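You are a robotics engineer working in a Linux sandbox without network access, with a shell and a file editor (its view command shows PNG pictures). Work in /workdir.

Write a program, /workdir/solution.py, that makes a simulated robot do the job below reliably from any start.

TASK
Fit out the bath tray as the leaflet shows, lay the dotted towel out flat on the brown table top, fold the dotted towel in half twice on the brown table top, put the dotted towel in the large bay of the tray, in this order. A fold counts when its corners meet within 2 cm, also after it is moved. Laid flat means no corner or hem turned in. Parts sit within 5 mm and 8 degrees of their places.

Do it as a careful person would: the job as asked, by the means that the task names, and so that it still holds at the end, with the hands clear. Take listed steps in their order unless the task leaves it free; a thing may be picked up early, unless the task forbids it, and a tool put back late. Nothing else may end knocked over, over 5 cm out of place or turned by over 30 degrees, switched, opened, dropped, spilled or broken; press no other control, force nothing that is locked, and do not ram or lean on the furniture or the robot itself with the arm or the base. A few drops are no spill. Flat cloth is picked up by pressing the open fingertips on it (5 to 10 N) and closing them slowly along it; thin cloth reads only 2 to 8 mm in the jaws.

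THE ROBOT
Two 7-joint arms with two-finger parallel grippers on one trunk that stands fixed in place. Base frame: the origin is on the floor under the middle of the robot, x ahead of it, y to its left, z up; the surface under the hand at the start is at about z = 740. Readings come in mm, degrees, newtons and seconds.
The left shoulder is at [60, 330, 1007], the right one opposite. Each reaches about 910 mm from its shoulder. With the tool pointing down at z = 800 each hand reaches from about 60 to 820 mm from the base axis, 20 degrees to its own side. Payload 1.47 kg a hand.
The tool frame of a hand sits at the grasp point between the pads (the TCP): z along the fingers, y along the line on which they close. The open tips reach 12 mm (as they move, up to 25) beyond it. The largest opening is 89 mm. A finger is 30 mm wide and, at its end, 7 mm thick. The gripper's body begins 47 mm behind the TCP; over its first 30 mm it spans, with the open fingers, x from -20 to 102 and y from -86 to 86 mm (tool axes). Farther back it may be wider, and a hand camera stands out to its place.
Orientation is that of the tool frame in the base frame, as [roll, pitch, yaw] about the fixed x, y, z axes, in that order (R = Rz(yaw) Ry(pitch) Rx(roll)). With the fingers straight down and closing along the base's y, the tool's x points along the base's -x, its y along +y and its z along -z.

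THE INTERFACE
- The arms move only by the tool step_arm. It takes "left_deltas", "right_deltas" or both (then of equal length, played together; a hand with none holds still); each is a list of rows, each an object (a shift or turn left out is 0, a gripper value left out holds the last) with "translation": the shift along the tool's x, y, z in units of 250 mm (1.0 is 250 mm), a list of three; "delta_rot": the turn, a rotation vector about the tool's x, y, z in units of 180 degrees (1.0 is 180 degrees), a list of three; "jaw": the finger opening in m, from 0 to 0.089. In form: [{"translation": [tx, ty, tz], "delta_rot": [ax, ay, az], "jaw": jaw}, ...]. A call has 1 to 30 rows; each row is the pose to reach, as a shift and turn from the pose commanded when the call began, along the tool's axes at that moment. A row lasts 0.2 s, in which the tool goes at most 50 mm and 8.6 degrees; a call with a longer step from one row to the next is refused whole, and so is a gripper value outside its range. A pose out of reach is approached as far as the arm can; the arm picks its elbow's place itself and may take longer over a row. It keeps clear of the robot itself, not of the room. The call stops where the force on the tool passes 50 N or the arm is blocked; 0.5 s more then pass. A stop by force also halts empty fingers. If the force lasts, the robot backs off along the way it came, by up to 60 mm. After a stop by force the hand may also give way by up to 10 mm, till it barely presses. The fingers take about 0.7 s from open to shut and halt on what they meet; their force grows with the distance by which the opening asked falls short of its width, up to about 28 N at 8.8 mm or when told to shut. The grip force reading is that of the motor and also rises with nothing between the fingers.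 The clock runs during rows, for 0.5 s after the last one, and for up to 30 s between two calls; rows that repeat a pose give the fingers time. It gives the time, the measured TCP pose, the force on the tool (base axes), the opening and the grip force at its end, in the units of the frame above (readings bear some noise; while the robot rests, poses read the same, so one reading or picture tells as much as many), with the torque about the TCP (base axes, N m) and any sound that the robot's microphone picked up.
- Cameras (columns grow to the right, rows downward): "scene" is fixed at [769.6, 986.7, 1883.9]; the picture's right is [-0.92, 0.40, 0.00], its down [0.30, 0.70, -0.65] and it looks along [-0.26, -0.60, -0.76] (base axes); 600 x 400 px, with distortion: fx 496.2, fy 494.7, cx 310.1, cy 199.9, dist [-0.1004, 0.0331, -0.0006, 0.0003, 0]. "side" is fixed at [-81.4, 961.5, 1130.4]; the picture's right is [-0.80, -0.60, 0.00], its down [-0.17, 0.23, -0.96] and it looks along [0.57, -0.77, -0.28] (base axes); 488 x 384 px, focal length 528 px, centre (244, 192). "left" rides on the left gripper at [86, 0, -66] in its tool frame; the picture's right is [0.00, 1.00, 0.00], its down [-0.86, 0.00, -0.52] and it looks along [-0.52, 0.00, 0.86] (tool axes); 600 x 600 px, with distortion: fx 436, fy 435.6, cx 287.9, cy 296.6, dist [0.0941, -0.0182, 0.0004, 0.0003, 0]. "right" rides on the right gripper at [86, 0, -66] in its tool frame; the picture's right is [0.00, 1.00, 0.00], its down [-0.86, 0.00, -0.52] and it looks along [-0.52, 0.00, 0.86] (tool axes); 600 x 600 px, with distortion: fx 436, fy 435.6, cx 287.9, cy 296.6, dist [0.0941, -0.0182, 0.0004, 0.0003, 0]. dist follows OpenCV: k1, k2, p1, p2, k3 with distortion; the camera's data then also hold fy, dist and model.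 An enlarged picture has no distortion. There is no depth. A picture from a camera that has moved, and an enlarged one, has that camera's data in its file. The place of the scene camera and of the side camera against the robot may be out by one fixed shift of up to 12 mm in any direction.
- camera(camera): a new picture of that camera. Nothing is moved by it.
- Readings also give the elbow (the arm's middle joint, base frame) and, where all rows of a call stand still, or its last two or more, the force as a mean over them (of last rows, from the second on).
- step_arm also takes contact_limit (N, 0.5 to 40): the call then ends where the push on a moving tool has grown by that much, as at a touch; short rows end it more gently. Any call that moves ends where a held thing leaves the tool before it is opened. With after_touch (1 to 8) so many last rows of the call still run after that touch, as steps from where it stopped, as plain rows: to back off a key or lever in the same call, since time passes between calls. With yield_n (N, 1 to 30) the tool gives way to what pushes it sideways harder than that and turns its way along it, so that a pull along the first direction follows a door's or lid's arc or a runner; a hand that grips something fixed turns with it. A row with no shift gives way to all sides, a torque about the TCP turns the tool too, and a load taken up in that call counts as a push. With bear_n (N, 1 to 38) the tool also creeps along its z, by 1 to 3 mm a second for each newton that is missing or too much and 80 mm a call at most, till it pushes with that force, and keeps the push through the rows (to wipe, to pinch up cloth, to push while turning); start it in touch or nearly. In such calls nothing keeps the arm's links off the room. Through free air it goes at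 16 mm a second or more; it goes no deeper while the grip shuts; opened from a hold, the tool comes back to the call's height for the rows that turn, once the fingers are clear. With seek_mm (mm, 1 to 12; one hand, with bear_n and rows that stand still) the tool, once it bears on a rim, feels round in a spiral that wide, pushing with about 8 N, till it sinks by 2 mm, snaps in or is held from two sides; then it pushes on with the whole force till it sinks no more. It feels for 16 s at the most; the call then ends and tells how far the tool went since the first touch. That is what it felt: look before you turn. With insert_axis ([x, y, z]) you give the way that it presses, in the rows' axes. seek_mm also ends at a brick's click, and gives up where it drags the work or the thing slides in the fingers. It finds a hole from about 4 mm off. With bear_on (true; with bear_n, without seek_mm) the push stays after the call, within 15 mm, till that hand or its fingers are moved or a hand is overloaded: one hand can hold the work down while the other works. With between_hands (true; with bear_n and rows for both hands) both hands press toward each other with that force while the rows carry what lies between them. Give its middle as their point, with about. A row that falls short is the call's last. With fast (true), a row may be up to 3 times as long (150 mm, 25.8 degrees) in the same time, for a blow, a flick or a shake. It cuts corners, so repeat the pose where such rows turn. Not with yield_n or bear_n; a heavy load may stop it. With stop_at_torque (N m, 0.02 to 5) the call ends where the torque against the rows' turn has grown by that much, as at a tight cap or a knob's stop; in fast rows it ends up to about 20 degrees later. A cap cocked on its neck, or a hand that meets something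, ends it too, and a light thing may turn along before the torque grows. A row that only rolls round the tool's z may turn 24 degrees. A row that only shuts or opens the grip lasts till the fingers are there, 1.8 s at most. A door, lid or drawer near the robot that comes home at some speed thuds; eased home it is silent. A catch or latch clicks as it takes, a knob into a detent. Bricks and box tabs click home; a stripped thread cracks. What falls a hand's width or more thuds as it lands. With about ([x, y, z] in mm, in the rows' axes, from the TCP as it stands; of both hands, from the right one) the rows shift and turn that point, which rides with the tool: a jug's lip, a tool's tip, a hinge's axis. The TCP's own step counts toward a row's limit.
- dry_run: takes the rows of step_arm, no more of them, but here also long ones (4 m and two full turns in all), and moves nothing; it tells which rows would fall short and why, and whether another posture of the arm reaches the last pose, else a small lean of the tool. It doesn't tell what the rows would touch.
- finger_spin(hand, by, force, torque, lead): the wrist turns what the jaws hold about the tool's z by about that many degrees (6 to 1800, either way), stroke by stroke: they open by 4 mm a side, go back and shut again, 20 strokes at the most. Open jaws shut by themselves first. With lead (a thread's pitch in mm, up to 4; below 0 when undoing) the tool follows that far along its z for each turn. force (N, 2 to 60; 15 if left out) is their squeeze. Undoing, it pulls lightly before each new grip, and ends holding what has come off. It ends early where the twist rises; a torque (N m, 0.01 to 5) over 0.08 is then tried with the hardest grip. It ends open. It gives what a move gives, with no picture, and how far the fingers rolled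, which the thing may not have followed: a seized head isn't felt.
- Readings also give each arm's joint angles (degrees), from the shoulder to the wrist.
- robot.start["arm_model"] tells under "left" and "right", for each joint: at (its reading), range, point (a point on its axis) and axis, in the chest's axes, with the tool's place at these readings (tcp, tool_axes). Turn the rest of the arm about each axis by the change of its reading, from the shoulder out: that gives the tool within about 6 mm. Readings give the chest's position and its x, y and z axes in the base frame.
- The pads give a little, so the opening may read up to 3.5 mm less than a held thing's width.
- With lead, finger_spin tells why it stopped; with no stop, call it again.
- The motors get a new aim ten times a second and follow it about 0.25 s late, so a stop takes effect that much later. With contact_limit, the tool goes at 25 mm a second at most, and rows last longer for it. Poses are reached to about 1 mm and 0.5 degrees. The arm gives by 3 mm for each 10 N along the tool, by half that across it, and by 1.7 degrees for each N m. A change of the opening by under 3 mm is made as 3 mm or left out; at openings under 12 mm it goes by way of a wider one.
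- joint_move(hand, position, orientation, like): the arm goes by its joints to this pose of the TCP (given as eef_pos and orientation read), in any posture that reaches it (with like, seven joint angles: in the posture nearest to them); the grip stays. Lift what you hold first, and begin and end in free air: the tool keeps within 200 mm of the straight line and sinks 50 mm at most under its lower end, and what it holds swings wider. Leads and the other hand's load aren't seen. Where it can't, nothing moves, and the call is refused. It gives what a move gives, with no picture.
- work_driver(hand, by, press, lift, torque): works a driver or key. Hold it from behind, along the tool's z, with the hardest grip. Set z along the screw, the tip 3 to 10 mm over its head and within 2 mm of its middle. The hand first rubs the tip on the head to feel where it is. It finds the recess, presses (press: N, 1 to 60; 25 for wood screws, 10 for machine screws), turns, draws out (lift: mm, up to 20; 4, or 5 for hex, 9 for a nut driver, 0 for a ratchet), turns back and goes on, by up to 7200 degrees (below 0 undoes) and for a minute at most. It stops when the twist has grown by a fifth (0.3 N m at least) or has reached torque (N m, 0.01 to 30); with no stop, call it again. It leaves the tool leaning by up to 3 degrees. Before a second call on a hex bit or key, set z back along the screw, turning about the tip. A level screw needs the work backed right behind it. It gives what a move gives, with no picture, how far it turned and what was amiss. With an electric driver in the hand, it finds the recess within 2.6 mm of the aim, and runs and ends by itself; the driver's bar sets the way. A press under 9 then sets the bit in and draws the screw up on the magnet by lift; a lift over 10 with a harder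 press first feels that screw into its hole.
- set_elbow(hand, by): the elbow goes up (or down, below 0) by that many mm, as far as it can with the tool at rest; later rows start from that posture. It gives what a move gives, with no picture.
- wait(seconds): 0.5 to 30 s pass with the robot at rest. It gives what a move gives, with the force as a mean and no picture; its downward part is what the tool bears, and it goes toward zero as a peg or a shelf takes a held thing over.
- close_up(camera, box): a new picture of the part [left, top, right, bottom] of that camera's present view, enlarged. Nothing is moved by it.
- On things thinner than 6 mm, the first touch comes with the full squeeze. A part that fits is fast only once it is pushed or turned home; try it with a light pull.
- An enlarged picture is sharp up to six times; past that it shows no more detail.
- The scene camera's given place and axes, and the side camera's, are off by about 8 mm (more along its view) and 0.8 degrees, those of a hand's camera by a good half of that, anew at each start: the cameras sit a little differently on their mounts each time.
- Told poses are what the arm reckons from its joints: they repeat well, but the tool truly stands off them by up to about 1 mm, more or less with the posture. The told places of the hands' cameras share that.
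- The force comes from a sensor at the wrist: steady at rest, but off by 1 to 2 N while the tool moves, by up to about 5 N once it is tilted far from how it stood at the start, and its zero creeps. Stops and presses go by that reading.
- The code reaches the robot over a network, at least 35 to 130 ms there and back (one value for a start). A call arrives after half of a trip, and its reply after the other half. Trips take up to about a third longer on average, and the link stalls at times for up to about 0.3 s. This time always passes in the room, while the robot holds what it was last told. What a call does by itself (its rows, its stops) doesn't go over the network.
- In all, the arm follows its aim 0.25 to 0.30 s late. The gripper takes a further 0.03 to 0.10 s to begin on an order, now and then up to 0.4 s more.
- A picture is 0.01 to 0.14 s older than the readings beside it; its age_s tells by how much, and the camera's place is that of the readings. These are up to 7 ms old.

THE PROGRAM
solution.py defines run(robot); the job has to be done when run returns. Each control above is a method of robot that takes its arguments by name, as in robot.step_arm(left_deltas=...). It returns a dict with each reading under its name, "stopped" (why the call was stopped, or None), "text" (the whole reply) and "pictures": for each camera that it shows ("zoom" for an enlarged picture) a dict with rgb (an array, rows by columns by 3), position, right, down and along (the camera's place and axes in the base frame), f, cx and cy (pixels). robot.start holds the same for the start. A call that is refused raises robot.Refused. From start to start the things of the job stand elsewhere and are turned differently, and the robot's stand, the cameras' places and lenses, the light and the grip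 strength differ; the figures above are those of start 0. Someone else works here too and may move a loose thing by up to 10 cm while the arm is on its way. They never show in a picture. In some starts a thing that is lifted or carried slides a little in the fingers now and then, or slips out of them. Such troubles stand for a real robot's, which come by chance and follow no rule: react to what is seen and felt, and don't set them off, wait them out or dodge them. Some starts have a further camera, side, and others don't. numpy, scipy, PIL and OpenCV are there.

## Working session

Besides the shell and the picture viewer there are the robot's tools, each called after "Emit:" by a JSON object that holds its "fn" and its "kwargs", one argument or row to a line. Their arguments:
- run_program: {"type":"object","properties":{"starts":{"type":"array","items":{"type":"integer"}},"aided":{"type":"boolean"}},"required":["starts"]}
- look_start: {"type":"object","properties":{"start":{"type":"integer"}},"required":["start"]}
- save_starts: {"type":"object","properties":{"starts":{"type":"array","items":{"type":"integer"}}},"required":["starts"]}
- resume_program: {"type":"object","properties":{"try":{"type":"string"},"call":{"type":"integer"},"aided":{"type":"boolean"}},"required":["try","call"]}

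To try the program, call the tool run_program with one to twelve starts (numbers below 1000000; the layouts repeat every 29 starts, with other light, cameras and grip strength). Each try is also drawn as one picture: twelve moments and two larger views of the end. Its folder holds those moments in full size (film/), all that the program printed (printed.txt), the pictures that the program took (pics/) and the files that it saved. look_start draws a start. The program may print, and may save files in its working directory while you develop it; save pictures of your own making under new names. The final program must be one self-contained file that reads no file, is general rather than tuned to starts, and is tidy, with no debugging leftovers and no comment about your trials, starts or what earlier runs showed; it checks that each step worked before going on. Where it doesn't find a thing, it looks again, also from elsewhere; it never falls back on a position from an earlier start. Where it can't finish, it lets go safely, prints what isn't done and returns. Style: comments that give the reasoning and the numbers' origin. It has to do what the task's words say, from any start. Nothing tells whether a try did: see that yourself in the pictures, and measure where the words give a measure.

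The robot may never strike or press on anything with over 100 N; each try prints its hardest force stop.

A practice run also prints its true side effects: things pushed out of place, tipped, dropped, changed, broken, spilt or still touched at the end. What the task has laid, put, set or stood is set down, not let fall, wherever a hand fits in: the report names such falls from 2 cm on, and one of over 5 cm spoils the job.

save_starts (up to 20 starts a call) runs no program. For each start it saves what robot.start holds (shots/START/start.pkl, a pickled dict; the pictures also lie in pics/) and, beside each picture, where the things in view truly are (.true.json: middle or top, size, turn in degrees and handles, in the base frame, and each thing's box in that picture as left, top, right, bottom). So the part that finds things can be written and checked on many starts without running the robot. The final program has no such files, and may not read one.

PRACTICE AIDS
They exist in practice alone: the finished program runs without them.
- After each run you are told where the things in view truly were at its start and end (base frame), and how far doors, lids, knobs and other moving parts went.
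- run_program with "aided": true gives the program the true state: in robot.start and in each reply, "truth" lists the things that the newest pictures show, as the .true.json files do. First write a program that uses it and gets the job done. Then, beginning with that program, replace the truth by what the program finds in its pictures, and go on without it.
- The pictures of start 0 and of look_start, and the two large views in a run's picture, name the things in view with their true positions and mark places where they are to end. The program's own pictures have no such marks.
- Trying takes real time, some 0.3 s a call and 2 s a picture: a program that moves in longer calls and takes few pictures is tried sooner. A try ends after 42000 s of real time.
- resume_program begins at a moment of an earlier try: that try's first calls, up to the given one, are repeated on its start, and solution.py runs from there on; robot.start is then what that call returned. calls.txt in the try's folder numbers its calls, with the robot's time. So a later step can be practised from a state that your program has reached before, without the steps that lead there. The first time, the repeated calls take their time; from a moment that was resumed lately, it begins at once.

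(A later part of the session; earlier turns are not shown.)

```bash
cd /workdir; cat src/a_rig.py src/g_cloth.py src/z_run.py
```

```text
"""Fit out the bath tray, lay the dotted towel flat, fold it twice and stow it in the tray.

Everything is found with the two hand cameras: the fixed cameras stand anywhere in the room
and are often hidden by the arms. Lengths are in mm, angles in degrees, forces in N, and
places are in the base frame unless a comment says otherwise.
"""
import contextlib
import itertools

import cv2
import numpy as np
from scipy.optimize import least_squares
from scipy.spatial import cKDTree
from scipy.spatial.transform import Rotation

TABLE = 740.0                       # height of the table top, from the robot's description
SIDE = {'left': 1, 'right': -1}     # sign of y on each arm's own side
OTHER = {'left': 'right', 'right': 'left'}
UP = np.array([0.0, 0.0, 1.0])
OPEN = 89.0                         # the largest finger opening


class Trouble(Exception):
    """A step did not work; the caller looks again and tries anew."""


# ---------------------------------------------------------------------------------------------
# Geometry
# ---------------------------------------------------------------------------------------------

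def norm(vector):
    return np.linalg.norm(vector, axis=-1)


def unit(vector):
    vector = np.asarray(vector, float)
    return vector / (norm(vector)[..., None] + 1e-12)


def angle_of(vector):
    return np.degrees(np.arctan2(vector[1], vector[0]))


def toward(angle):
    """The level unit vector(s) at this angle from the base's x."""
    return np.stack([np.cos(np.radians(angle)), np.sin(np.radians(angle))], -1)


def wrap(angle, period=360):
    return (angle + period / 2) % period - period / 2


def turn(vector):
    """Rotation matrix for a rotation vector in degrees."""
    return cv2.Rodrigues(np.radians(np.asarray(vector, float)))[0]


def at_height(xy, z):
    """Level point(s), or the x and y of 3-D ones, put at height z."""
    xy = np.asarray(xy, float)[..., :2]
    return np.concatenate([xy, np.broadcast_to(z, xy.shape[:-1])[..., None]], -1)


def grid(*axes):
    return np.stack(np.meshgrid(*axes, indexing='ij'), -1).reshape(-1, len(axes)).astype(float)


# ---------------------------------------------------------------------------------------------
# The arms
#
# A pose is [x, y, z, heading, lean x, lean y]. The heading is the direction of the tool's -x
# (the way the hand camera looks) with the fingers down; the lean then tips the fingers toward
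# the base's x and y. Headings are not wrapped: they follow the last joint through its range.
# ---------------------------------------------------------------------------------------------

def tool_axes(pose):
    return turn([pose[5], -pose[4], 0]) @ turn(UP * pose[3]) @ np.diag([-1.0, 1.0, -1.0])


def pose_from(place, axes, near):
    """The pose with these tool axes whose heading is within half a turn of `near`."""
    lean = unit(axes[:2, 2]) * np.degrees(np.arccos(np.clip(-axes[2, 2], -1, 1)))
    heading = angle_of(-turn([-lean[1], lean[0], 0]) @ axes[:, 0])
    return np.array([*place, near + wrap(heading - near), *lean])


def shifted(pose, shift):
    return np.array([*(np.asarray(pose[:3]) + shift), *pose[3:]])


def lifted_to(pose, z):
    return np.array([pose[0], pose[1], z, *pose[3:]])


def tip_length(opening):
    """How far the tips reach past the TCP: they swing on 55 mm links, from 12 (open) to 25."""
    return np.sqrt(55 ** 2 - (opening / 2 - 9) ** 2) - 30


def shoulder(hand):
    return np.array([60.0, SIDE[hand] * 330.0, 1007.0])


def wrist_roll(hand, pose):
    """About the last joint's angle; it is 0 with the camera on the side away from the shoulder."""
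    return SIDE[hand] * (pose[3] - angle_of(pose[:3] - shoulder(hand))) - 180


def in_range(hand, pose):
    """The same pose, with the heading that lies within the last joint's one turn."""
    pose = np.array(pose, float)
    roll = wrist_roll(hand, pose)
    pose[3] += SIDE[hand] * (wrap(roll) - roll)
    return pose


def spare_reach(hand, pose):
    """How much farther the arm could stretch.

    From arm_model: the wrist's centre lies 247 behind the TCP and 76 to the shoulder's side of
    the tool's axis, and upper arm and forearm are 649 long together.
    """
    along = tool_axes(pose)[:, 2]
    back = shoulder(hand) - (pose[:3] - 247 * along)
    return 649 - norm(back - 76 * unit(back - along * (back @ along)))


def reachable(hand, pose):
    """Neither stretched out nor folded up, and 10 degrees short of the last joint's stops."""
    return 12 < spare_reach(hand, pose) < 505 and abs(wrist_roll(hand, pose)) < 165


class Arms:
    """Moves the hands through poses and keeps the latest readings."""

    def __init__(self, robot):
        self.robot = robot
        self.readings = robot.start

    def call(self, control, **arguments):
        try:
            reply = getattr(self.robot, control)(**arguments)
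        except self.robot.Refused as refusal:
            raise Trouble(f'{control} was refused: {refusal}') from refusal
        if 'left_eef_pos' in reply:
            self.readings = reply
        return reply

    def place(self, hand):
        return np.array(self.readings[hand + '_eef_pos'])

    def axes(self, hand):
        angles = self.readings[hand + '_orientation']
        return Rotation.from_euler('xyz', angles, degrees=True).as_matrix()

    def opening(self, hand):
        return self.readings[hand + '_gripper_width']

    def force(self, hand):
        return np.array(self.readings[hand + '_contact_force'])

    def pose(self, hand):
        roll = self.readings[hand + '_joint angles'][6]
        near = angle_of(self.place(hand) - shoulder(hand)) + SIDE[hand] * (180 + roll)
        return pose_from(self.place(hand), self.axes(hand), near)

    def row(self, hand, pose, opening):
        axes = self.axes(hand)
        spin = Rotation.from_matrix(axes.T @ tool_axes(pose)).as_rotvec() / np.pi
        row = {'translation': ((pose[:3] - self.place(hand)) @ axes / 250).tolist(),
               'delta_rot': spin.tolist()}
        if opening is not None:
            row['jaw'] = float(opening) / 1000
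        return row

    def play(self, paths, openings, **options):
        """Run one pose a row, 30 rows a call; gives the reason if the robot stopped early."""
        for first in range(0, len(openings), 30):
            part = slice(first, first + 30)
            rows = {hand + '_deltas': [self.row(hand, *aim)
                                       for aim in zip(path[part], openings[part])]
                    for hand, path in paths.items()}
            stopped = self.call('step_arm', **rows, **options)['stopped']
            if stopped:
                return stopped
        return None

    def glide(self, ways, step=45.0, opening=None, **options):
        """Move each hand in straight lines through its poses, the hands keeping in step.

        A row may go 50 mm and 8.6 degrees; the rest is room for the gap between the measured
        and the commanded pose.
        """
        ways = {hand: np.vstack([self.pose(hand), way]) for hand, way in ways.items()}
        legs = np.diff(list(ways.values()), axis=1)
        counts = np.maximum(norm(legs[..., :3]) / step,
                            (abs(legs[..., 3]) + norm(legs[..., 4:])) / 7.7).max(0)
        marks = np.concatenate([[0], np.cumsum(np.floor(counts) + 1)])
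        ticks = np.arange(1, marks[-1] + 1)
        paths = {hand: np.stack([np.interp(ticks, marks, column) for column in way.T], 1)
                 for hand, way in ways.items()}
        return self.play(paths, [opening] * len(ticks), **options)

    def move(self, ways, **options):
        """Glide, and insist on arriving."""
        stopped = self.glide(ways, **options)
        if stopped:
            raise Trouble(f'the move was stopped: {stopped}')
        for hand, way in ways.items():
            if norm(np.atleast_2d(way)[-1, :3] - self.place(hand)) > 12:
                raise Trouble(f'the {hand} hand fell short')

    def grip(self, opening, *hands):
        self.call('step_arm', **{hand + '_deltas': [{'jaw': opening / 1000}] for hand in hands})


# ---------------------------------------------------------------------------------------------
# Reading the towel
#
# Its dots stand in 30 rows parallel to the short hems, 13.7 apart both ways, every other row set
# off by half. Places on the cloth are (along the long hem, along the short hem) from a corner.
# A fold cuts through dots and a hem never does, which tells a corner from a mere point.
# ---------------------------------------------------------------------------------------------

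LONG, SHORT = 410.0, 320.0
HALF_PITCH = 6.83
GLARE = 1.5             # by how much the white cloth's outline seems to lie outside its hem


class CornerPattern:
    """The dots round a corner; the row along its short hem is a full one or an offset one."""

    def __init__(self, offset):
        steps = grid(range(-3, 10, 2), range(10))
        steps = steps[((steps[:, 0] // 2 + steps[:, 1] + offset) % 2 == 1) & (steps.sum(1) < 11)]
        dots = HALF_PITCH * steps[np.argsort(steps.max(1) + steps.sum(1) / 2)]
        self.dots = dots[dots.min(1) > 0]
        self.left_out = dots[(dots[:, 0] > 0) & (dots[:, 1] == 0)][:2]  # the hem would cut them
        self.beyond = dots[(dots[:, 0] < 0) & (dots[:, 1] > 0)][:5]

    def carry(self, found, places):
        """Where places on the cloth lie, going by the nearest of the dots found so far."""
        known = np.c_[self.dots[:found.shape[1]], np.ones(found.shape[1])]
        shares = []
        for place in places:
            weights = np.exp(-norm(known[:, :2] - place) / 9)
            shares.append([*place, 1] @ np.linalg.pinv(known * weights[:, None]) * weights)
        return np.array(shares) @ found

    def hems(self, found):
        """What a millimetre along either hem comes to on the table."""
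        known = self.dots[:found.shape[1]]
        return np.linalg.pinv(known - known.mean(0)) @ found


class Tip:
    """A place to take the towel by. A true corner has `hems`: its long and its short one's way."""

    def __init__(self, place, inward, hems=None, score=1.0, free=1.0):
        self.place, self.inward, self.hems = place, unit(inward), hems
        self.score = score      # how surely it is a corner
        self.free = free        # the share of bare table round it
        self.missing = 0.0      # by how much the cloth falls short of it

    def bite(self, depth):
        return self.place + depth * self.inward


class Cloth:
    """The towel as one view shows it."""

    def __init__(self, view, centre, radius, z=TABLE + 3, covers=()):
        self.plan = plan = Plan(view, centre[:2] - radius, centre[:2] + radius, z, 0.6, covers)
        dots = dots_of(plan).astype(np.uint8)
        self.dots = plan.low + cv2.connectedComponentsWithStats(dots)[3][1:] * plan.step
        near = plan.seen & (cv2.distanceTransform(1 - dots, cv2.DIST_L2, 3) * plan.step < 13)
        red, blue = np.moveaxis(plan.tones[..., :2] + plan.tones[..., 2:], -1, 0)
        brightest = cv2.dilate(blur(blue, 1), disc(6 / plan.step))
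        self.white = near & (blue > np.maximum(brightest - 0.5, 0.3))
        self.mask = self.white | near & (blur(blue - red, 1) > 0.45)
        solid = cv2.morphologyEx(self.mask.astype(np.uint8), cv2.MORPH_CLOSE, disc(3))
        contours, _ = cv2.findContours(cv2.morphologyEx(solid, cv2.MORPH_OPEN, disc(3)),
                                       cv2.RETR_EXTERNAL, cv2.CHAIN_APPROX_NONE)
        contour = max(contours, key=cv2.contourArea, default=np.zeros((1, 1, 2), np.int32))
        self.area = cv2.contourArea(contour) * plan.step ** 2
        self.outline = plan.low + contour[:, 0] * plan.step
        inner_sight = cv2.erode(plan.seen.astype(np.uint8), disc(5), borderValue=0)
        self.cut = self.share(inner_sight, self.outline[None])[0] < 0.5

    def share(self, mask, points):
        return sample(mask.astype(np.float32), (points - self.plan.low) / self.plan.step)

    def match(self, pattern):
        """Try every three neighbouring dots as the first three of a corner.

        The pattern has to go on from them inward, and to end at both hems with a white margin.
        """
        tree = cKDTree(self.dots)
        near = tree.query(self.dots, 7)[1]
        found = np.vstack([self.dots[near[:, [0, *pair]]]
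                           for pair in itertools.permutations(range(1, 7), 2)])
        fit, weights = 0, 1 / pattern.dots[3:].sum(1)
        for place, weight in zip(pattern.dots[3:], weights / weights.sum()):
            guess = pattern.carry(found, [place])
            miss, index = tree.query(guess)
            found = np.hstack([found, np.where(miss[..., None] < 4.5, self.dots[index], guess)])
            fit = fit + weight * np.clip(1.4 - miss[:, 0] / 4, 0, 1)

        def beside_hems(mask, inset, line):
            return np.minimum(*[self.share(mask, pattern.carry(found, places)).mean(1)
                                for places in (grid([inset], line), grid(line, [inset]))])

        margin = beside_hems(self.white, 2.0, np.arange(3, 46, 2))
        free = beside_hems(self.plan.seen & ~self.mask, -5, np.arange(0, 30, 2))
        left_out = self.share(self.white, pattern.carry(found, pattern.left_out + [0, 2])).mean(1)
        goes_on = (tree.query(pattern.carry(found, pattern.beyond))[0] < 3).mean(1)
        hems = pattern.hems(found[:, :7])
        most, least = np.linalg.svd(hems, compute_uv=False).T
        regular = np.clip(2 * least - 0.6, 0, 1) * np.clip(4.6 - 3 * most, 0, 1)
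        scores = fit * regular * margin * (0.5 + 0.5 * left_out) * np.minimum(1.2 - goes_on, 1)
        places = pattern.carry(found, [(0, 0)])[:, 0]
        return [Tip(places[k], hems[k].sum(0), unit(hems[k]), scores[k], free[k])
                for k in np.flatnonzero(scores > 0.62)]

    def corners(self):
        """The true corners that lie open, on the table or on other cloth; the surest first."""
        corners = []
        if len(self.dots) > 12:
            matches = self.match(CornerPattern(0)) + self.match(CornerPattern(1))
            for corner in sorted(matches, key=lambda corner: -corner.score - corner.free):
                if all(norm(corner.place - other.place) > 20 for other in corners):
                    corners.append(corner)
        return corners

    def tips(self):
        """Corners that can be taken alone, then the outline's other sharp points."""
        tips = [corner for corner in self.corners() if corner.free > 0.8]
        arms = unit([np.roll(self.outline, way * 42, 0) - self.outline for way in (1, -1)])
        inward = unit(arms.sum(0))
        convex = self.share(self.mask, (self.outline + 8 * inward)[None])[0] > 0.5
        whole = ~(self.cut | np.roll(self.cut, 20) | np.roll(self.cut, -20))
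        sharpness = np.where(convex & whole, (arms[0] * arms[1]).sum(1), -1)
        for k in np.argsort(-sharpness)[:np.sum(sharpness > -0.75)]:
            if all(norm(self.outline[k] - other.place) > 30 for other in tips):
                tips.append(Tip(self.outline[k], inward[k], score=0.2 + 0.2 * sharpness[k]))
        return tips

    def box(self):
        """The corners of the least rectangle round it: near right, near left, far right, far left."""
        points = cv2.boxPoints(cv2.minAreaRect(self.outline.astype(np.float32))).astype(float)
        return np.array([max(points, key=lambda point: point @ way) for way in grid((-1, 1), (-1, 1))])

    def frame(self):
        """The same four as the hems give them, whatever has become of the corners themselves.

        Each is where the two sides' lines cross, fitted over 90 mm beside what is missing.
        """
        box, frame = self.box(), []
        for k, corner in enumerate(box):
            axes = unit(box[[k ^ 1, k ^ 2]] - corner)
            local, fits = (self.outline - corner) @ axes.T, []
            start = np.clip(1.5 * norm(local).min() + 8, 30, 90)
            for along, across in (local.T, local.T[::-1]):
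                side = (abs(along - start - 45) < 45) & (across < 0.5 * along + 10)
                fits.append(np.polyfit(along[side], across[side], 1) if side.sum() > 30 else (0, 30))
            (slope_a, offset_a), (slope_b, offset_b) = fits
            crossing = np.linalg.solve([[-slope_a, 1], [1, -slope_b]], [offset_a, offset_b])
            frame.append(Tip(corner + (crossing + GLARE) @ axes, axes.sum(0)))
            frame[k].missing = norm(self.outline - frame[k].place).min()
        return frame

    def middle(self, first, second):
        """The middle of the side between two corners of the frame, facing the opposite one."""
        places = np.array([corner.place for corner in self.frame()])
        middle = places[[first, second]].mean(0)
        return Tip(middle, places.mean(0) - middle)

    def sides(self):
        """The lengths of the frame's right, left, near and far side."""
        places = np.array([corner.place for corner in self.frame()])
        return norm(places[[0, 1, 0, 2]] - places[[2, 3, 1, 3]])


def run(robot):
    cell = Cell(robot)
    try:
        cell.survey()
        for shape in Fitter(cell).fit_out():
            print(f'Not done: the {shape.name} is not in its place.')
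        Folder(cell).run()
    except Trouble as trouble:
        print(f'Not done: {trouble}.')
```

```bash
cd /workdir; cat src/e_cell.py; cat tools/dev.py tools/dg.sh tools/build.sh exp/b1.py
```

```text
# ---------------------------------------------------------------------------------------------
# What stands where, and how to move and look among it
# ---------------------------------------------------------------------------------------------

PARTS = (SOAP, DISH, GREEN, ORANGE, PLAIN, STAND)   # easiest first: each one found is masked out
UPRIGHT = [np.eye(3)]

# Camera places and forward leans from which the hands see the table, well above the leaflet.
LOOKOUTS = {'left': [((520, 330, 1220), 20), ((740, 420, 1200), 26), ((700, 160, 1200), 26)],
            'right': [((520, -330, 1220), 20), ((720, -200, 1200), 32)]}
MORE_LOOKOUTS = {'left': [((430, 520, 1150), 20), ((430, 120, 1150), 20), ((760, 300, 1120), 42)],
                 'right': [((500, -60, 1150), 20), ((620, -480, 1150), 26)]}


def is_sure(thing, strictness=1.0):
    """True matches score about 0.6 by their edges and as much again by their tint."""
    return thing is not None and thing.score > strictness * (0.72 if thing.shape.tint else 0.4)


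def best_of(things):
    return max(filter(None, things), key=lambda thing: thing.score, default=None)


def camera_pose(hand, eye, heading, lean):
    """The pose that puts the hand's camera at `eye`."""
    pose = np.array([*eye, heading, *lean], float)
    return in_range(hand, shifted(pose, -tool_axes(pose) @ LENS))


def hand_blocks(opening):
    """Blocks round the fingertips, fingers, knuckles, body, camera and wrist (tool axes)."""
    tip, half = tip_length(opening), opening / 2
    return np.array([[(-15, -half - 12, tip - 40), (15, half + 12, tip)],
                     [(-18, -half - 22, tip - 50), (18, half + 22, tip - 40)],
                     [(-20, -half - 42, -110), (20, half + 42, tip - 50)],
                     [(-25, -55, -110), (40, 55, -47)],
                     [(40, -27, -110), (108, 27, -47)],
                     [(-75, -55, -300), (60, 55, -110)]])


def hand_parts(pose, opening):
    """Points all over each of those blocks."""
    return [pose[:3] + grid(*np.linspace(low, high, 6).T) @ tool_axes(pose).T
            for low, high in hand_blocks(opening)]


def clearance(pose, opening, points):
    """The least gap between the hand and these points, or between its body and the table."""
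    axes, blocks = tool_axes(pose), hand_blocks(opening)
    local = (points - pose[:3]) @ axes
    outside = np.maximum(blocks[:, :1] - local, local - blocks[:, 1:])
    lowest = pose[2] + (blocks[1:] * axes[2]).min(1).sum(1).min()
    return min(norm(np.maximum(outside, 0)).min(initial=500), lowest - TABLE)


class Cell(Arms):
    """The robot with its picture of the table."""

    def __init__(self, robot):
        super().__init__(robot)
        self.cameras = {hand: Camera() for hand in SIDE}
        self.things = {}                    # by shape, as last seen
        self.loads = {}                     # by hand: the part it holds, in the tool's axes
        self.leaflet = np.empty((0, 3))
        self.heap = np.empty((0, 3))        # points over the crumpled towel
        self.table_edge = None

    # Moving ------------------------------------------------------------------------------------

    def obstacles(self, *but):
        skins = [thing.skin for shape, thing in self.things.items() if shape not in but]
        return np.vstack([self.leaflet, *skins])

    def hand_parts(self, hand):
        return hand_parts(self.pose(hand), self.opening(hand))

    def load_at(self, hand, pose):
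        load, axes = self.loads[hand], tool_axes(pose)
        return Thing(load.shape, pose[:3] + axes @ load.centre, axes @ load.axes)

    def routes(self, hand, start, goal):
        """Ways from one pose to another: straight, then ever higher and farther round."""
        yield [goal]
        detours = ((0, 0), (-100, 0), (-50, 120), (-200, 0), (-50, 250), (80, 120))
        for (ahead, aside), rise in itertools.product(detours, (0, 45, 90, 150)):
            height = max(start[2], goal[2]) + rise
            first, last = lifted_to(start, height), lifted_to(goal, height)
            middle = (first[:3] + last[:3]) / 2 + [ahead, SIDE[hand] * aside, 0]
            detour = [np.array([*middle, *end[3:]]) for end in (first, last)] if ahead else []
            yield [first, *detour, last, goal]
            if detour:
                yield [*detour, goal]
                yield [shifted((start + goal) / 2, [ahead, SIDE[hand] * aside, rise]), goal]

    def travel(self, hand, goal, opening=None):
        """Go through free air, by the first route that keeps the hand and its load clear."""
        points = np.vstack([self.obstacles(), self.heap, *self.hand_parts(OTHER[hand])])
        tree = cKDTree(points)
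        widest = max(self.opening(hand), opening or 0)

        def gap(pose):
            if not 2 < spare_reach(hand, pose) < 518 or abs(wrist_roll(hand, pose)) > 175:
                return -50.0
            load = tree.query(self.load_at(hand, pose).skin)[0].min() if hand in self.loads else 99
            return min(clearance(pose, widest, points), load, 20)

        start = self.pose(hand)
        enough = min(max(gap(start), 3), gap(goal)) - 2
        best = (0, None)
        for route in self.routes(hand, start, goal):
            poses = [pose for a, b in zip([start, *route], route)
                     for pose in np.linspace(a, b, int(abs(b - a).max() / 20) + 2)[1:]]
            best = max(best, (min(map(gap, poses)), route), key=lambda pair: pair[0])
            if best[0] >= enough:
                break
        if best[1] is None:
            raise Trouble(f'there is no clear way for the {hand} hand')
        self.move({hand: best[1]}, opening=opening)

    def park(self, hand):
        """Wait out on the arm's own side, out of the other hand's way and sight."""
        bearing = SIDE[hand] * 35
        roll = np.clip(wrist_roll(hand, self.pose(hand)), -120, 120)
        place = at_height(shoulder(hand)[:2] + 370 * toward(bearing), 1020)
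        if norm(place - self.place(hand)) > 20:
            self.travel(hand, np.array([*place, bearing + SIDE[hand] * (180 + roll), 0, 0]), OPEN)

    # Looking -----------------------------------------------------------------------------------

    def look(self, hand):
        camera = self.cameras[hand]
        picture = self.call('camera', camera=hand)['pictures'][hand]
        view = View(picture, camera, self.place(hand), self.axes(hand), self.opening(hand))
        if camera.table_tones is None:
            # The upper half of the first view is mostly table, and what lies on it is paler.
            pixels = tones(blur(view.rgb[:300], 2)).reshape(-1, 3)
            camera.table_tones = np.median(pixels[pixels[:, 2] < np.quantile(pixels[:, 2], 0.7)], 0)
        return view

    def look_from(self, hand, eye, lean):
        self.travel(hand, camera_pose(hand, eye, 180, (lean, 0)), OPEN)
        return self.look(hand)

    def scan(self, hand, lookouts):
        self.park(OTHER[hand])
        return [self.look_from(hand, *lookout) for lookout in lookouts[hand]]

    def look_at(self, hand, point, distance, heading, slant=31):
        """View a point from about this heading, `slant` degrees off the vertical."""
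        points = np.vstack([self.obstacles(), self.heap, *self.hand_parts(OTHER[hand])])
        changes = grid(np.arange(-180, 180, 15), (0, -15, 15, -30), (0, 60, 120))
        for spin, tip, farther in sorted(changes, key=lambda change: abs(change) @ [1, 2, 0.5]):
            ahead = toward(heading + spin)
            way = toward(slant + tip)
            eye = point - (distance + farther) * np.array([*ahead * way[1], -way[0]])
            pose = camera_pose(hand, eye, heading + spin, ahead * (slant + tip - 31))
            if reachable(hand, pose) and clearance(pose, OPEN, points) > 20:
                self.travel(hand, pose, OPEN)
                return self.look(hand)
        raise Trouble(f'the {hand} hand cannot get a view of {np.round(point)}')

    def covers(self, shape):
        """What may hide part of this shape from a camera above."""
        top = self.things[shape].skin[:, 2].max() if shape in self.things else TABLE
        others = [thing.skin for thing in self.things.values() if thing.shape is not shape]
        loads = [self.load_at(hand, self.pose(hand)).skin for hand in self.loads]
        return [skin for skin in others if skin[:, 2].max() > top + 3] + loads

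    def recheck(self, view, shape):
        """Update a thing from this view, as it may have been moved; tells if it was found."""
        known, covers = self.things[shape], self.covers(shape)
        least = 0.3 if shape is TRAY else 0.6
        thing = confirm(view, known, 15, covers, least=least)
        if not is_sure(thing, 1.3):
            guess = known
            swing = min(shape.period / 2, 45) if abs(guess.axes[2, 2]) > 0.99 else 45
            for radius in (130, 40):
                guess = search(view, guess, radius, swing, 2.5 if shape is TRAY else 1.3, covers)
            thing = best_of([thing, confirm(view, guess, 8, covers)])
        if not is_sure(thing, 0.75 if norm(thing.centre - known.centre) < 8 else 1):
            return False
        for part in list(self.things.values()):
            if shape is TRAY and part.sunk:
                self.things[part.shape] = part.riding(known, thing)
        self.things[shape] = thing
        return True

    def view_tray(self):
        """A fresh picture of the narrow bays, by which the tray's place is brought up to date."""
        for distance in (210, 380):
            view = self.look_at('right', self.things[TRAY].world([-25, 95, 35]), distance, 180)
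            if self.recheck(view, TRAY):
                return view
        raise Trouble('the tray is no longer where it was')

    def spot(self, views, shape, rests):
        """Search the table in these views for a part; tells if it was found."""
        self.things.pop(shape, None)
        low, high = np.array([self.table_edge, -700]), np.array([self.table_edge + 690, 740])
        covers = self.covers(shape) + [self.leaflet] * bool(len(self.leaflet))
        found = best_of(seek(view, shape, rests, low, high, covers) for view in views)
        if is_sure(found):
            self.things[shape] = found
        return shape in self.things

    def calibrate(self, hand, views, shapes):
        """Find how the camera truly sits on the hand: things stay put while the hand turns."""
        sightings = []
        for view in views:
            for shape in shapes:
                covers = self.covers(shape)
                if Sighting(view, self.things[shape], 1).share_in_sight > 0.3:
                    thing = confirm(view, self.things[shape], 30, covers, least=0.45)
                    if is_sure(thing):
                        sightings.append(Sighting(view, thing, 2.5, covers))
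            for _ in range(2 * bool(sightings)):
                things = [self.things[shape] for shape in shapes]
                self.things.update(zip(shapes, adjust(sightings, things, camera=view.camera)))
                sightings = [Sighting(each.view, self.things[each.thing.shape], 1.2,
                                      self.covers(each.thing.shape)) for each in sightings]

    def circle_over(self, hand, point, distance):
        """Views of one point from headings that lie far apart."""
        bearing = angle_of(point - shoulder(hand))
        return [self.look_at(hand, point, distance, bearing + SIDE[hand] * (180 + roll))
                for roll in (-140, -70, 10)]

    def survey(self):
        """Find the tray, the table's edge, the leaflet and the parts, and calibrate the cameras."""
        self.move({hand: lifted_to(self.pose(hand), 1100) for hand in SIDE}, opening=OPEN)
        views = {hand: [] for hand in SIDE}
        for hand in sorted(SIDE, key=lambda hand: SIDE[hand] * self.place(hand)[1]):
            eye, lean = LOOKOUTS[hand][0]
            pose = camera_pose(hand, eye, 180, (lean, 0))
            angles = Rotation.from_matrix(tool_axes(pose)).as_euler('xyz', degrees=True)
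            # By the joints, so that both arms begin elbow up with the last joint mid-range.
            self.call('joint_move', hand=hand, position=pose[:3].tolist(),
                      orientation=angles.tolist(), like=[0, -20, 0, 90, 0, 70, 0])
        for hand in ('right', 'left'):
            views[hand] = [self.look_from(hand, *lookout) for lookout in LOOKOUTS[hand]]
        self.find_tray(views['right'])
        tray = self.things[TRAY]
        every = views['left'] + views['right']
        nearest = tray.skin[:, 0].min()
        self.table_edge = find_table_edge(every, nearest - 20) or nearest
        self.find_leaflet(every)
        for shape in PARTS:
            self.spot(views['left'], shape, UPRIGHT)
        self.note_heap(every)

        parts = [shape for shape in PARTS if shape in self.things]
        if parts:
            handy = min((self.things[shape].centre for shape in parts),
                        key=lambda centre: norm(centre[:2] - (480, 330)))
            self.calibrate('left', views['left'] + self.circle_over('left', handy, 290), parts)
        self.park('left')
        self.calibrate('right', self.circle_over('right', tray.world([0, 80, 21]), 215), [TRAY])
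        self.find_leaflet(every)
        self.note_heap(every)

    def find_tray(self, views):
        more = (self.look_from('right', *lookout) for lookout in MORE_LOOKOUTS['right'])
        for view in itertools.chain(views, more):
            tray = search(view, Thing.on_table(TRAY, view.eye, UPRIGHT[0]), 240, 180, 3)
            self.things[TRAY] = confirm(view, tray, 12)
            if is_sure(self.things[TRAY]):
                return self.calibrate('right', [view], [TRAY])
        raise Trouble('the tray was not found')

    def find_leaflet(self, views):
        low, high = np.array([self.table_edge, -600]), np.array([self.table_edge + 690, 600])
        more = ([self.look_from(hand, *lookout) for lookout in MORE_LOOKOUTS[hand]]
                for hand in SIDE)
        for extra in itertools.chain([[]], more):
            views += extra
            leaflet = find_leaflet(views, low, high, [self.things[TRAY].skin])
            if leaflet is not None:
                self.leaflet = leaflet
                return
        raise Trouble('the leaflet was not found')

    def note_heap(self, views):
        """Mark where the crumpled towel lies: it rises to some 70 mm in its middle."""
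        votes = 0
        for view in views:
            plan = Plan(view, (self.table_edge, -600), (1000, 600), TABLE + 15, 1.5, [self.leaflet])
            votes = votes + plan.seen * (dotted_ground(plan) - 0.45)
        count, labels, stats, _ = cv2.connectedComponentsWithStats((votes > 0).astype(np.uint8))
        if count > 1:
            towel = labels == 1 + stats[1:, cv2.CC_STAT_AREA].argmax()
            towel = cv2.morphologyEx(towel.astype(np.uint8), cv2.MORPH_CLOSE, disc(14))
            depth = cv2.distanceTransform(cv2.dilate(towel, disc(3)), cv2.DIST_L2, 3)[::7, ::7]
            heights = TABLE + np.minimum(10 + 1.5 * plan.step * depth, 70)
            self.heap = at_height(plan.xy[::7, ::7], heights)[depth > 0]

# ---- development logging (never part of the final file)
import os as _os, sys as _sys, time as _time, pickle as _pickle, traceback as _tb
START = int(_os.getcwd().split('start')[-1].split('_')[0]) if 'start' in _os.getcwd() else 0
_log = open('log.txt', 'w', buffering=1); _D = dict(n=0, truth=None, t0=_time.time(), t=0, views=0, cell=None)
np.set_printoptions(precision=1, suppress=True, linewidth=250)
_NAMES = {'bottle stand': STAND, 'blue soap dish': DISH, 'yuzu soap': SOAP, 'small body wash bottle': GREEN, 'small conditioner bottle': PLAIN, 'small shampoo bottle': ORANGE, 'cypress bath tray': TRAY}
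def _s(a):
    if isinstance(a, Thing): return f'<{a.shape.name} {_s(a.centre)} y{a.yaw:.1f} t{np.degrees(np.arccos(np.clip(a.axes[2,2],-1,1))):.1f} s{a.score:.2f}>'
    if isinstance(a, (Solid, Bottle)): return a.name
    if isinstance(a, Tip): return f'<{"pt" if a.hems is None else "C" + "-+"[int(np.linalg.det(a.hems) > 0)]} {a.place[0]:.0f},{a.place[1]:.0f} a{angle_of(a.inward):.0f} s{a.score:.2f} f{a.free:.1f}>'
    if isinstance(a, Pinch): return f'{a.hand}:[{_s(a.tip)},{a.facing:.0f}] {a.opening:.0f}'
    if isinstance(a, View): return f'view{a.number}'
    if isinstance(a, np.ndarray): return f'array{a.shape}' if a.size > 24 else _s(a.tolist())
    if isinstance(a, (list, tuple)): return '[' + ','.join(_s(x) for x in a) + ']'
    if isinstance(a, dict): return '{' + ','.join(f'{_s(k)}:{_s(v)}' for k, v in a.items()) + '}'
    if isinstance(a, (float, np.floating)): return f'{a:.1f}'
    return str(a)[:300] if not isinstance(a, str) else a
def print(*a): _log.write(f'[{_D["n"]} {_D["t"]:.0f}s {_time.time()-_D["t0"]:.0f}r] ' + ' '.join(_s(x) for x in a) + '\n')
def true(name):
    for t in _D['truth'] or ():
        if t['name'] == name or _NAMES.get(t['name']) is name: return t
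def _tr(shape):
    t = true(shape)
    return f"true{_s(t['centre'])} y{t['yaw']+90} t{t['tilt']}" if t else ''
def _wrap(owner, name, after=None, quiet=False):
    f = getattr(owner, name)
    def g(self, *a, **k):
        if not quiet: print('>', name, *a, *([k] if k else []))
        r = f(self, *a, **k)
        if after: after(self, r, *a, **k)
        return r
    setattr(owner, name, g)
def _called(self, r, control, **k):
    _D['n'] += 1; _D['t'] = r.get('time_s', _D['t']); _D['cell'] = self
    if r.get('truth'): _D['truth'] = r['truth']
    if _time.time() - _D['t0'] > globals().get('LIMIT', 1e9): raise RuntimeError('dev time limit')
    if control != 'camera':
        hs = [h for h in SIDE if h + '_deltas' in k or k.get('hand') == h]
        print('  .', control[:5], *[f"{h[0]}{len(k.get(h+'_deltas',[]))} {_s(self.pose(h))} F{_s(self.force(h))} w{self.opening(h)} g{self.readings[h+'_finger_force']:.0f} q{[round(v) for v in self.readings[h+'_joint angles']]}".replace(', ', ',') for h in hs])
        for h in getattr(self, 'loads', ()):
            t = true(self.loads[h].shape)
            if t: print('  . load off', (np.array(t['centre']) - self.load_at(h, self.pose(h)).centre) @ self.axes(h), 'tilt', t['tilt'])
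    if r.get('stopped'): print('  . stopped:', r['stopped'][:90])
    if 'seek_mm' in k: print('  seek:', r['text'][-260:].replace(chr(10), ' '))
def _looked(self, v, hand):
    v.number = _D['views']; _D['views'] += 1
    _os.makedirs('views', exist_ok=True)
    pic = dict(v.picture); pic['rgb'] = cv2.imencode('.png', pic['rgb'])[1]
    _pickle.dump(dict(pic=pic, hand=hand, pos=self.place(hand), rot=self.axes(hand), w=self.opening(hand), mount=v.camera.mount, tones=v.camera.table_tones, truth=_D['truth'], n=_D['n'],
                      things={k.name: (t.centre, t.axes) for k, t in self.things.items()}, loads={h: (t.shape.name, t.centre, t.axes) for h, t in self.loads.items()}), open(f'views/{v.number}.pkl', 'wb'))
    print('  look', hand, v)
def save_state(cell):
    _pickle.dump(dict(cams={h: (c.mount, c.table_tones) for h, c in cell.cameras.items()}, things={k.name: (t.centre, t.axes) for k, t in cell.things.items()}, leaflet=cell.leaflet, heap=cell.heap, edge=cell.table_edge), open('state.pkl', 'wb'))
def load_state(cell, f):
    s = _pickle.load(open(f, 'rb')); by = {k.name: k for k in _NAMES.values()}
    for h, (m, t) in s['cams'].items(): cell.cameras[h].mount, cell.cameras[h].table_tones = m, t
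    cell.things = {by[n]: Thing(by[n], *v) for n, v in s['things'].items()}; cell.leaflet, cell.heap, cell.table_edge = s['leaflet'], s['heap'], s['edge']
_wrap(Arms, 'call', _called, True); _wrap(Cell, 'look', _looked, True)
_wrap(Cell, 'recheck', lambda s, r, v, k: print('  recheck', r, s.things[k], _tr(k)), True)
_wrap(Cell, 'spot', lambda s, r, v, k, rests: print('  spot', k, s.things.get(k), _tr(k)), True)
_wrap(Cell, 'survey', lambda s, r: (save_state(s), print('surveyed', {h: c.mount for h, c in s.cameras.items()}, 'edge', s.table_edge, 'leaflet', s.leaflet[[0, 29], :2], *[f'\n      {_s(t)} {_tr(k)}' for k, t in s.things.items()])))
for _n in ('pick', 'set_down', 'insert', 'find', 'recover'): _wrap(Fitter, _n)
_wrap(Fitter, 'lower', lambda s, r, *a: print('  lowered to', r), True)
_wrap(Fitter, 'fit_out', lambda s, r: (save_state(s.cell), print('FITTED')), True)
_wrap(Fitter, 'is_seated', lambda s, r, step: print('SEATED' if r else 'NOT SEATED', s.seat(*step), _tr(step[0])), True)
_confirm = confirm
def confirm(view, guess, radius, covers=(), freedom=RESTING, least=0.6):
    t = _confirm(view, guess, radius, covers, freedom, least)
    if freedom is not RESTING or least < 0.2: print('  confirm', view, t, 'shift', t.centre - guess.centre, _tr(t.shape))
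    return t
def _tw():
    t = true('dotted towel'); return f"{_s(np.array(t['own_corners']).astype(int))} open {t['lies_open']} top {t.get('top_z')} " + str({k: v for k, v in t.items() if k not in ('name', 'centre', 'corners', 'own_corners', 'lies_open', 'top_z', 'box')} or '') if t else ''
_wrap(Folder, 'overview', lambda s, r, *a: print('TOP', r.plan.view, f'area {r.area / LONG / SHORT:.3f}', _tw(), 'frame', np.array([t.place for t in r.frame()]).round().astype(int), 'sides', r.sides().round().astype(int), 'blunt', [round(t.missing) for t in r.frame()], 'tips', r.tips()[:4]), True)
_wrap(Folder, 'close_on', lambda s, r, ps: print('PINCHED', {p.hand: s.cell.opening(p.hand) for p in ps}))
_wrap(Folder, 'stretch', lambda s, r: print('STRETCHED', r, {h: s.cell.opening(h) for h in s.holds}), True)
_wrap(Folder, 'find_room', lambda s, r: (save_state(s.cell), print('ROOM', r, r - [s.cell.table_edge + SHORT, s.cell.things[TRAY].centre[1] + 143])), True)
for _n in ('take', 'let_go', 'recover', 'spread', 'smooth', 'stroke', 'press_out', 'tug', 'draw_out', 'fold_first', 'fold_second', 'stow', 'inspect'): _wrap(Folder, _n)
#HOOKS
_run = run
def run(robot):
    _D['truth'] = robot.start.get('truth')
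    try: _run(robot)
    except Exception: print(_tb.format_exc()); _sys.stdout.write('EXC\n')
    print('END')
#!/bin/sh
grep -E "${2:-PEEK|TOP|PINCHED|Trace|Error|Trying|> (tug|stroke|fold|stow|take)|STRETCH|Trouble|Not done}" /workdir/runs/$1/log.txt | sed 's/tips.*//; s/ s1.00 f1.0//g; s/frame .* sides/sides/; s/ [0-9]*r\]/]/' | cut -c1-190
#!/bin/sh
# build.sh final | build.sh dev [experiment.py ...]
cd /workdir; mode=$1; shift
if [ "$mode" = final ]; then cat src/[a-z]_*.py > solution.py; else cat src/[a-z]_*.py "$@" tools/dev.py > solution.py; fi
python3 -m py_compile solution.py && wc -l solution.py
mkdir -p /tmp/imp && cd /tmp/imp && python3 -c "import runpy; runpy.run_path('/workdir/solution.py')"
_stow = Folder.stow
def stow(self):
    global STOW_BITE
    STOW_BITE = (45, 60, 75)[START % 3]; return _stow(self)
Folder.stow = stow
_carry = Folder.carry
def carry(self, ways, step=30):
    if len(ways) == 1 and step == 30:
        self.cell.look('right'); _carry(self, ways, step); self.cell.look('right'); print('PEEK laid', _tw())
    else: _carry(self, ways, step)
Folder.carry = carry
LIMIT = 7000
```

```bash
cd /workdir; for s in 87 92; do echo == $s; tools/dg.sh 027_start$s "PEEK|TOP|Trace|Error|Trying|> (tug|stroke|fold|stow|press_out)|STRETCH|Trouble|Not done|stopped: The f" | cut -c1-200; done
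```

```text
== 87
== 92bash: tools/dg.sh: Permission denied
bash: tools/dg.sh: Permission denied
```

```bash
cd /workdir; ls -la tools | head -40
```

```text
total 164
drwxr-xr-x  2 agent agent  4096 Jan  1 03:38 .
drwxr-xr-x 10 agent agent  4096 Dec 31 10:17 ..
-rwxr-xr-x  1 agent agent   687 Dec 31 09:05 brief.py
-rwxr-xr-x  1 agent agent   370 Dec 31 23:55 build.sh
-rw-r--r--  1 agent agent   918 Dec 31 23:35 cc.py
-rw-r--r--  1 agent agent   760 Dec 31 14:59 ctops.py
-rw-r--r--  1 agent agent  1588 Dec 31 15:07 cview.py
-rw-r--r--  1 agent agent  6884 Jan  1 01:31 dev.py
-rw-r--r--  1 agent agent   235 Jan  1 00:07 dg.sh
-rw-r--r--  1 agent agent   447 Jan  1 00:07 jaws.py
-rw-r--r--  1 agent agent 58170 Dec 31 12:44 layouts.pkl
-rw-r--r--  1 agent agent  4106 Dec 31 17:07 mock.py
-rw-r--r--  1 agent agent  1720 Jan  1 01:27 mocktest.py
-rwxr-xr-x  1 agent agent   287 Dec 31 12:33 part.sh
-rw-r--r--  1 agent agent  1159 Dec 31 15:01 pinches.py
-rw-r--r--  1 agent agent  1087 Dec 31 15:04 rooms.pkl
-rw-r--r--  1 agent agent  1120 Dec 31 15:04 rooms.py
-rwxr-xr-x  1 agent agent   661 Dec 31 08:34 sheet.py
-rw-r--r--  1 agent agent   263 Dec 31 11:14 sub.py
-rwxr-xr-x  1 agent agent   226 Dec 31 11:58 sum.sh
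-rwxr-xr-x  1 agent agent  1487 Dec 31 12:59 tops.py
-rw-r--r--  1 agent agent   979 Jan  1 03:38 tw.py
-rw-r--r--  1 agent agent  2632 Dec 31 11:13 vload.py
-rw-r--r--  1 agent agent   530 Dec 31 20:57 vs.py
-rw-r--r--  1 agent agent   694 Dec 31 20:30 zs.py
```

```bash
cd /workdir; chmod +x tools/dg.sh; for s in 87 92; do echo == $s; tools/dg.sh 027_start$s "PEEK|TOP|Trace|Error|Trying|> (tug|stroke|fold|stow|press_out)|STRETCH|Trouble|Not done|stopped: The f" | cut -c1-200; done
```

```text
== 87
[86 208s] Trying again: the white bottle is no longer where it was.
[162 362s] Trying again: no hand can take the orange bottle where it stands.
[164 364s] Trying again: no hand can take the orange bottle where it stands.
[166 367s] Trying again: no hand can take the orange bottle where it stands.
[168 370s] Trying again: no hand can take the orange bottle where it stands.
[170 372s] Trying again: no hand can take the orange bottle where it stands.
[227 508s] Trying again: no hand can take the soap where it stands.
[229 510s] Trying again: no hand can take the soap where it stands.
[231 512s] Trying again: no hand can take the soap where it stands.
[233 514s] Trying again: no hand can take the soap where it stands.
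[235 517s] Trying again: no hand can take the soap where it stands.
[235 517s] Not done: the orange bottle is not in its place.
[235 517s] Not done: the soap is not in its place.
[238 526s] TOP view53 area 0.225 [[503,128,741],[618,114,748],[429,98,772],[340,139,741]] open 0.22 top 807.0  sides [367,315,156,125] blunt [148,29,1,47] 
[250 555s] Trying again: the left hand fell short.
[257 575s] TOP view56 area 0.241 [[508,126,741],[623,90,745],[441,87,759],[355,143,741]] open 0.23 top 785.0  sides [401,282,228,138] blunt [194,19,10,33] 
[268 597s] Trying again: the left hand fell short.
[276 622s] TOP view59 area 0.423 [[441,151,741],[464,-51,742],[380,295,741],[481,364,741]] open 0.42 top 796.0  sides [99,125,428,480] blunt [48,10,64,22] 
[288 648s] STRETCHED 398.4 {left:2.4,right:2.7}
[292 659s] TOP view62 area 0.609 [[453,234,741],[604,38,741],[336,337,741],[576,516,741]] open 0.6 top 767.0  sides [407,265,440,107] blunt [40,0,9,8] 
[301 679s] STRETCHED 399.1 {left:2.4,right:2.4}
[305 691s] TOP view64 area 0.595 [[448,251,741],[596,68,741],[355,355,741],[600,526,742]] open 0.6 top 767.0  sides [232,305,380,246] blunt [51,1,3,3] 
[314 711s] STRETCHED 312.0 {right:2.4,left:2.4}
[320 733s] TOP view66 area 0.998 [[320,29,741],[597,84,758],[638,430,750],[324,439,741]] open 0.96 top 758.0  sides [314,315,406,409] blunt [0,1,38,3] 
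[320 733s] > stroke {right:<pt 634,28 a134>}
[327 753s] TOP view67 area 1.014 [[320,29,741],[639,36,755],[638,430,750],[324,439,741]] open 0.97 top 755.0  sides [320,315,406,410] blunt [0,1,3,3] 
[327 753s] > press_out {right:<pt 321,30 a45>,left:<pt 325,436 a-45>}
[338 778s] > press_out {right:<pt 641,28 a135>,left:<pt 640,438 a-135>}
[352 809s] TOP view72 area 1.008 [[323,35,743],[640,39,741],[652,440,745],[333,440,741]] open 0.98 top 749.0  sides [313,316,400,410] blunt [3,0,4,2] 
[352 809s] > fold_first <<run_path>.Cloth object at 0x7ff7d7a88230>
[364 842s] > fold_second
[367 849s] TOP view75 area 0.505 [[508,-50,741],[492,-51,742],[491,355,751],[483,357,744]] open 0.5 top 766.0  sides [159,149,415,416] blunt [2,1,5,0] 
[381 881s] PEEK laid [[487,181,744],[475,164,741],[487,200,748],[466,211,744]] open 0.23 top 782.0 
[382 885s] > stow
[385 893s] TOP view79 area 0.267 [[488,179,744],[476,162,741],[488,199,748],[467,210,743]] open 0.25 top 774.0  sides [159,152,203,216] blunt [1,1,1,9] 
[399 925s] PEEK laid [[591,-355,750],[559,-331,747],[582,-354,753],[596,-334,750]] open 0.23 top 787.0 
[402 933s] TOP view84 area 0.277 [[588,-356,750],[557,-331,747],[580,-354,753],[594,-335,750]] open 0.25 top 790.0  sides [215,209,168,159] blunt [1,17,4,1] 
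== 92
[31 80s] Trying again: the fingers met something on their way round the bottle stand.
[37 90s] Trying again: the bottle stand has moved.
[82 180s] Trying again: no hand can take the green bottle where it stands.
[84 182s] Trying again: no hand can take the green bottle where it stands.
[86 184s] Trying again: no hand can take the green bottle where it stands.
[88 186s] Trying again: no hand can take the green bottle where it stands.
[90 188s] Trying again: no hand can take the green bottle where it stands.
[195 403s] Trying again: the move was stopped: stopped in row 14 (right hand): the held thing left the tool; the commanded pose is now the measured one.
[224 448s] Not done: the green bottle is not in its place.
[227 458s] TOP view49 area 0.217 [[603,-34,741],[717,-81,748],[509,-25,756],[437,-36,741]] open 0.21 top 802.0  sides [474,430,276,97] blunt [219,188,31,14] 
[239 491s] STRETCHED 400.1 {left:2.4,right:2.4}
[243 502s] TOP view52 area 0.530 [[410,35,746],[631,-190,741],[422,79,741],[653,270,741]] open 0.53 top 768.0  sides [349,303,346,307] blunt [7,30,28,159] 
[252 523s] STRETCHED 352.0 {left:2.4,right:2.4}
[258 542s] TOP view54 area 0.441 [[633,-144,754],[379,-99,741],[625,-40,744],[655,245,745]] open 0.44 top 783.0  sides [306,226,347,372] blunt [22,185,4,5] 
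[260 544s] TOP view55 area 0.439 [[633,-144,754],[379,-99,741],[625,-40,744],[655,245,745]] open 0.44 top 783.0  sides [306,227,346,371] blunt [23,185,4,5] 
[272 570s] STRETCHED 399.7 {left:6.1,right:2.4}
[276 581s] TOP view58 area 0.266 [[522,-59,754],[648,-140,741],[595,41,749],[681,280,766]] open 0.28 top 778.0  sides [139,37,415,396] blunt [67,4,46,3] 
[285 601s] STRETCHED 399.6 {right:2.4,left:4.5}
[289 612s] TOP view60 area 0.375 [[513,-24,741],[648,-141,741],[501,136,745],[698,293,762]] open 0.39 top 775.0  sides [209,84,452,495] blunt [67,57,61,24] 
[298 633s] STRETCHED 338.0 {right:2.4,left:1.9}
[304 655s] TOP view62 area 1.003 [[369,-166,741],[648,-129,754],[693,233,743],[376,239,741]] open 0.98 top 754.0  sides [321,315,404,412] blunt [1,1,35,1] 
[304 655s] > stroke {right:<pt 691,-177 a134>}
[311 671s] TOP view63 area 1.017 [[378,-178,741],[701,-183,751],[698,228,741],[382,230,741]] open 0.98 top 753.0  sides [321,315,405,415] blunt [1,1,1,2] 
[311 671s] > press_out {right:<pt 379,-178 a45>,left:<pt 381,228 a-45>}
[322 697s] > press_out {right:<pt 700,-186 a135>,left:<pt 696,229 a-135>}
[336 728s] TOP view68 area 0.999 [[379,-183,741],[688,-172,741],[700,224,741],[386,230,741]] open 0.97 top 754.0  sides [306,315,405,392] blunt [3,2,0,0] 
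[336 728s] > tug <pt 687,-168 a135> <pt 697,223 a-135> 18.2
[346 753s] TOP view69 area 1.014 [[379,-183,741],[696,-176,741],[699,231,741],[384,230,741]] open 0.99 top 750.0  sides [313,318,405,411] blunt [3,2,1,3] 
[346 753s] > fold_first <<run_path>.Cloth object at 0x7f78cacbc190>
[358 789s] > fold_second
[361 795s] TOP view72 area 0.520 [[538,-217,741],[557,-197,741],[543,209,741],[547,197,744]] open 0.51 top 757.0  sides [160,159,411,429] blunt [1,0,17,9] 
[382 886s] PEEK laid [[533,10,741],[550,4,755],[550,44,745],[536,40,750]] open 0.23 top 782.0 
[383 890s] > stow
[386 898s] TOP view77 area 0.264 [[533,9,741],[551,4,754],[553,34,749],[537,40,751]] open 0.25 top 766.0  sides [152,170,201,217] blunt [1,1,8,7] 
[400 929s] PEEK laid [[641,-509,753],[632,-516,752],[622,-520,755],[645,-489,757]] open 0.22 top 800.0 
[403 937s] TOP view82 area 0.298 [[641,-509,753],[632,-516,752],[622,-520,756],[645,-489,757]] open 0.26 top 768.0  sides [219,224,175,181] blunt [2,11,14,3] 
```

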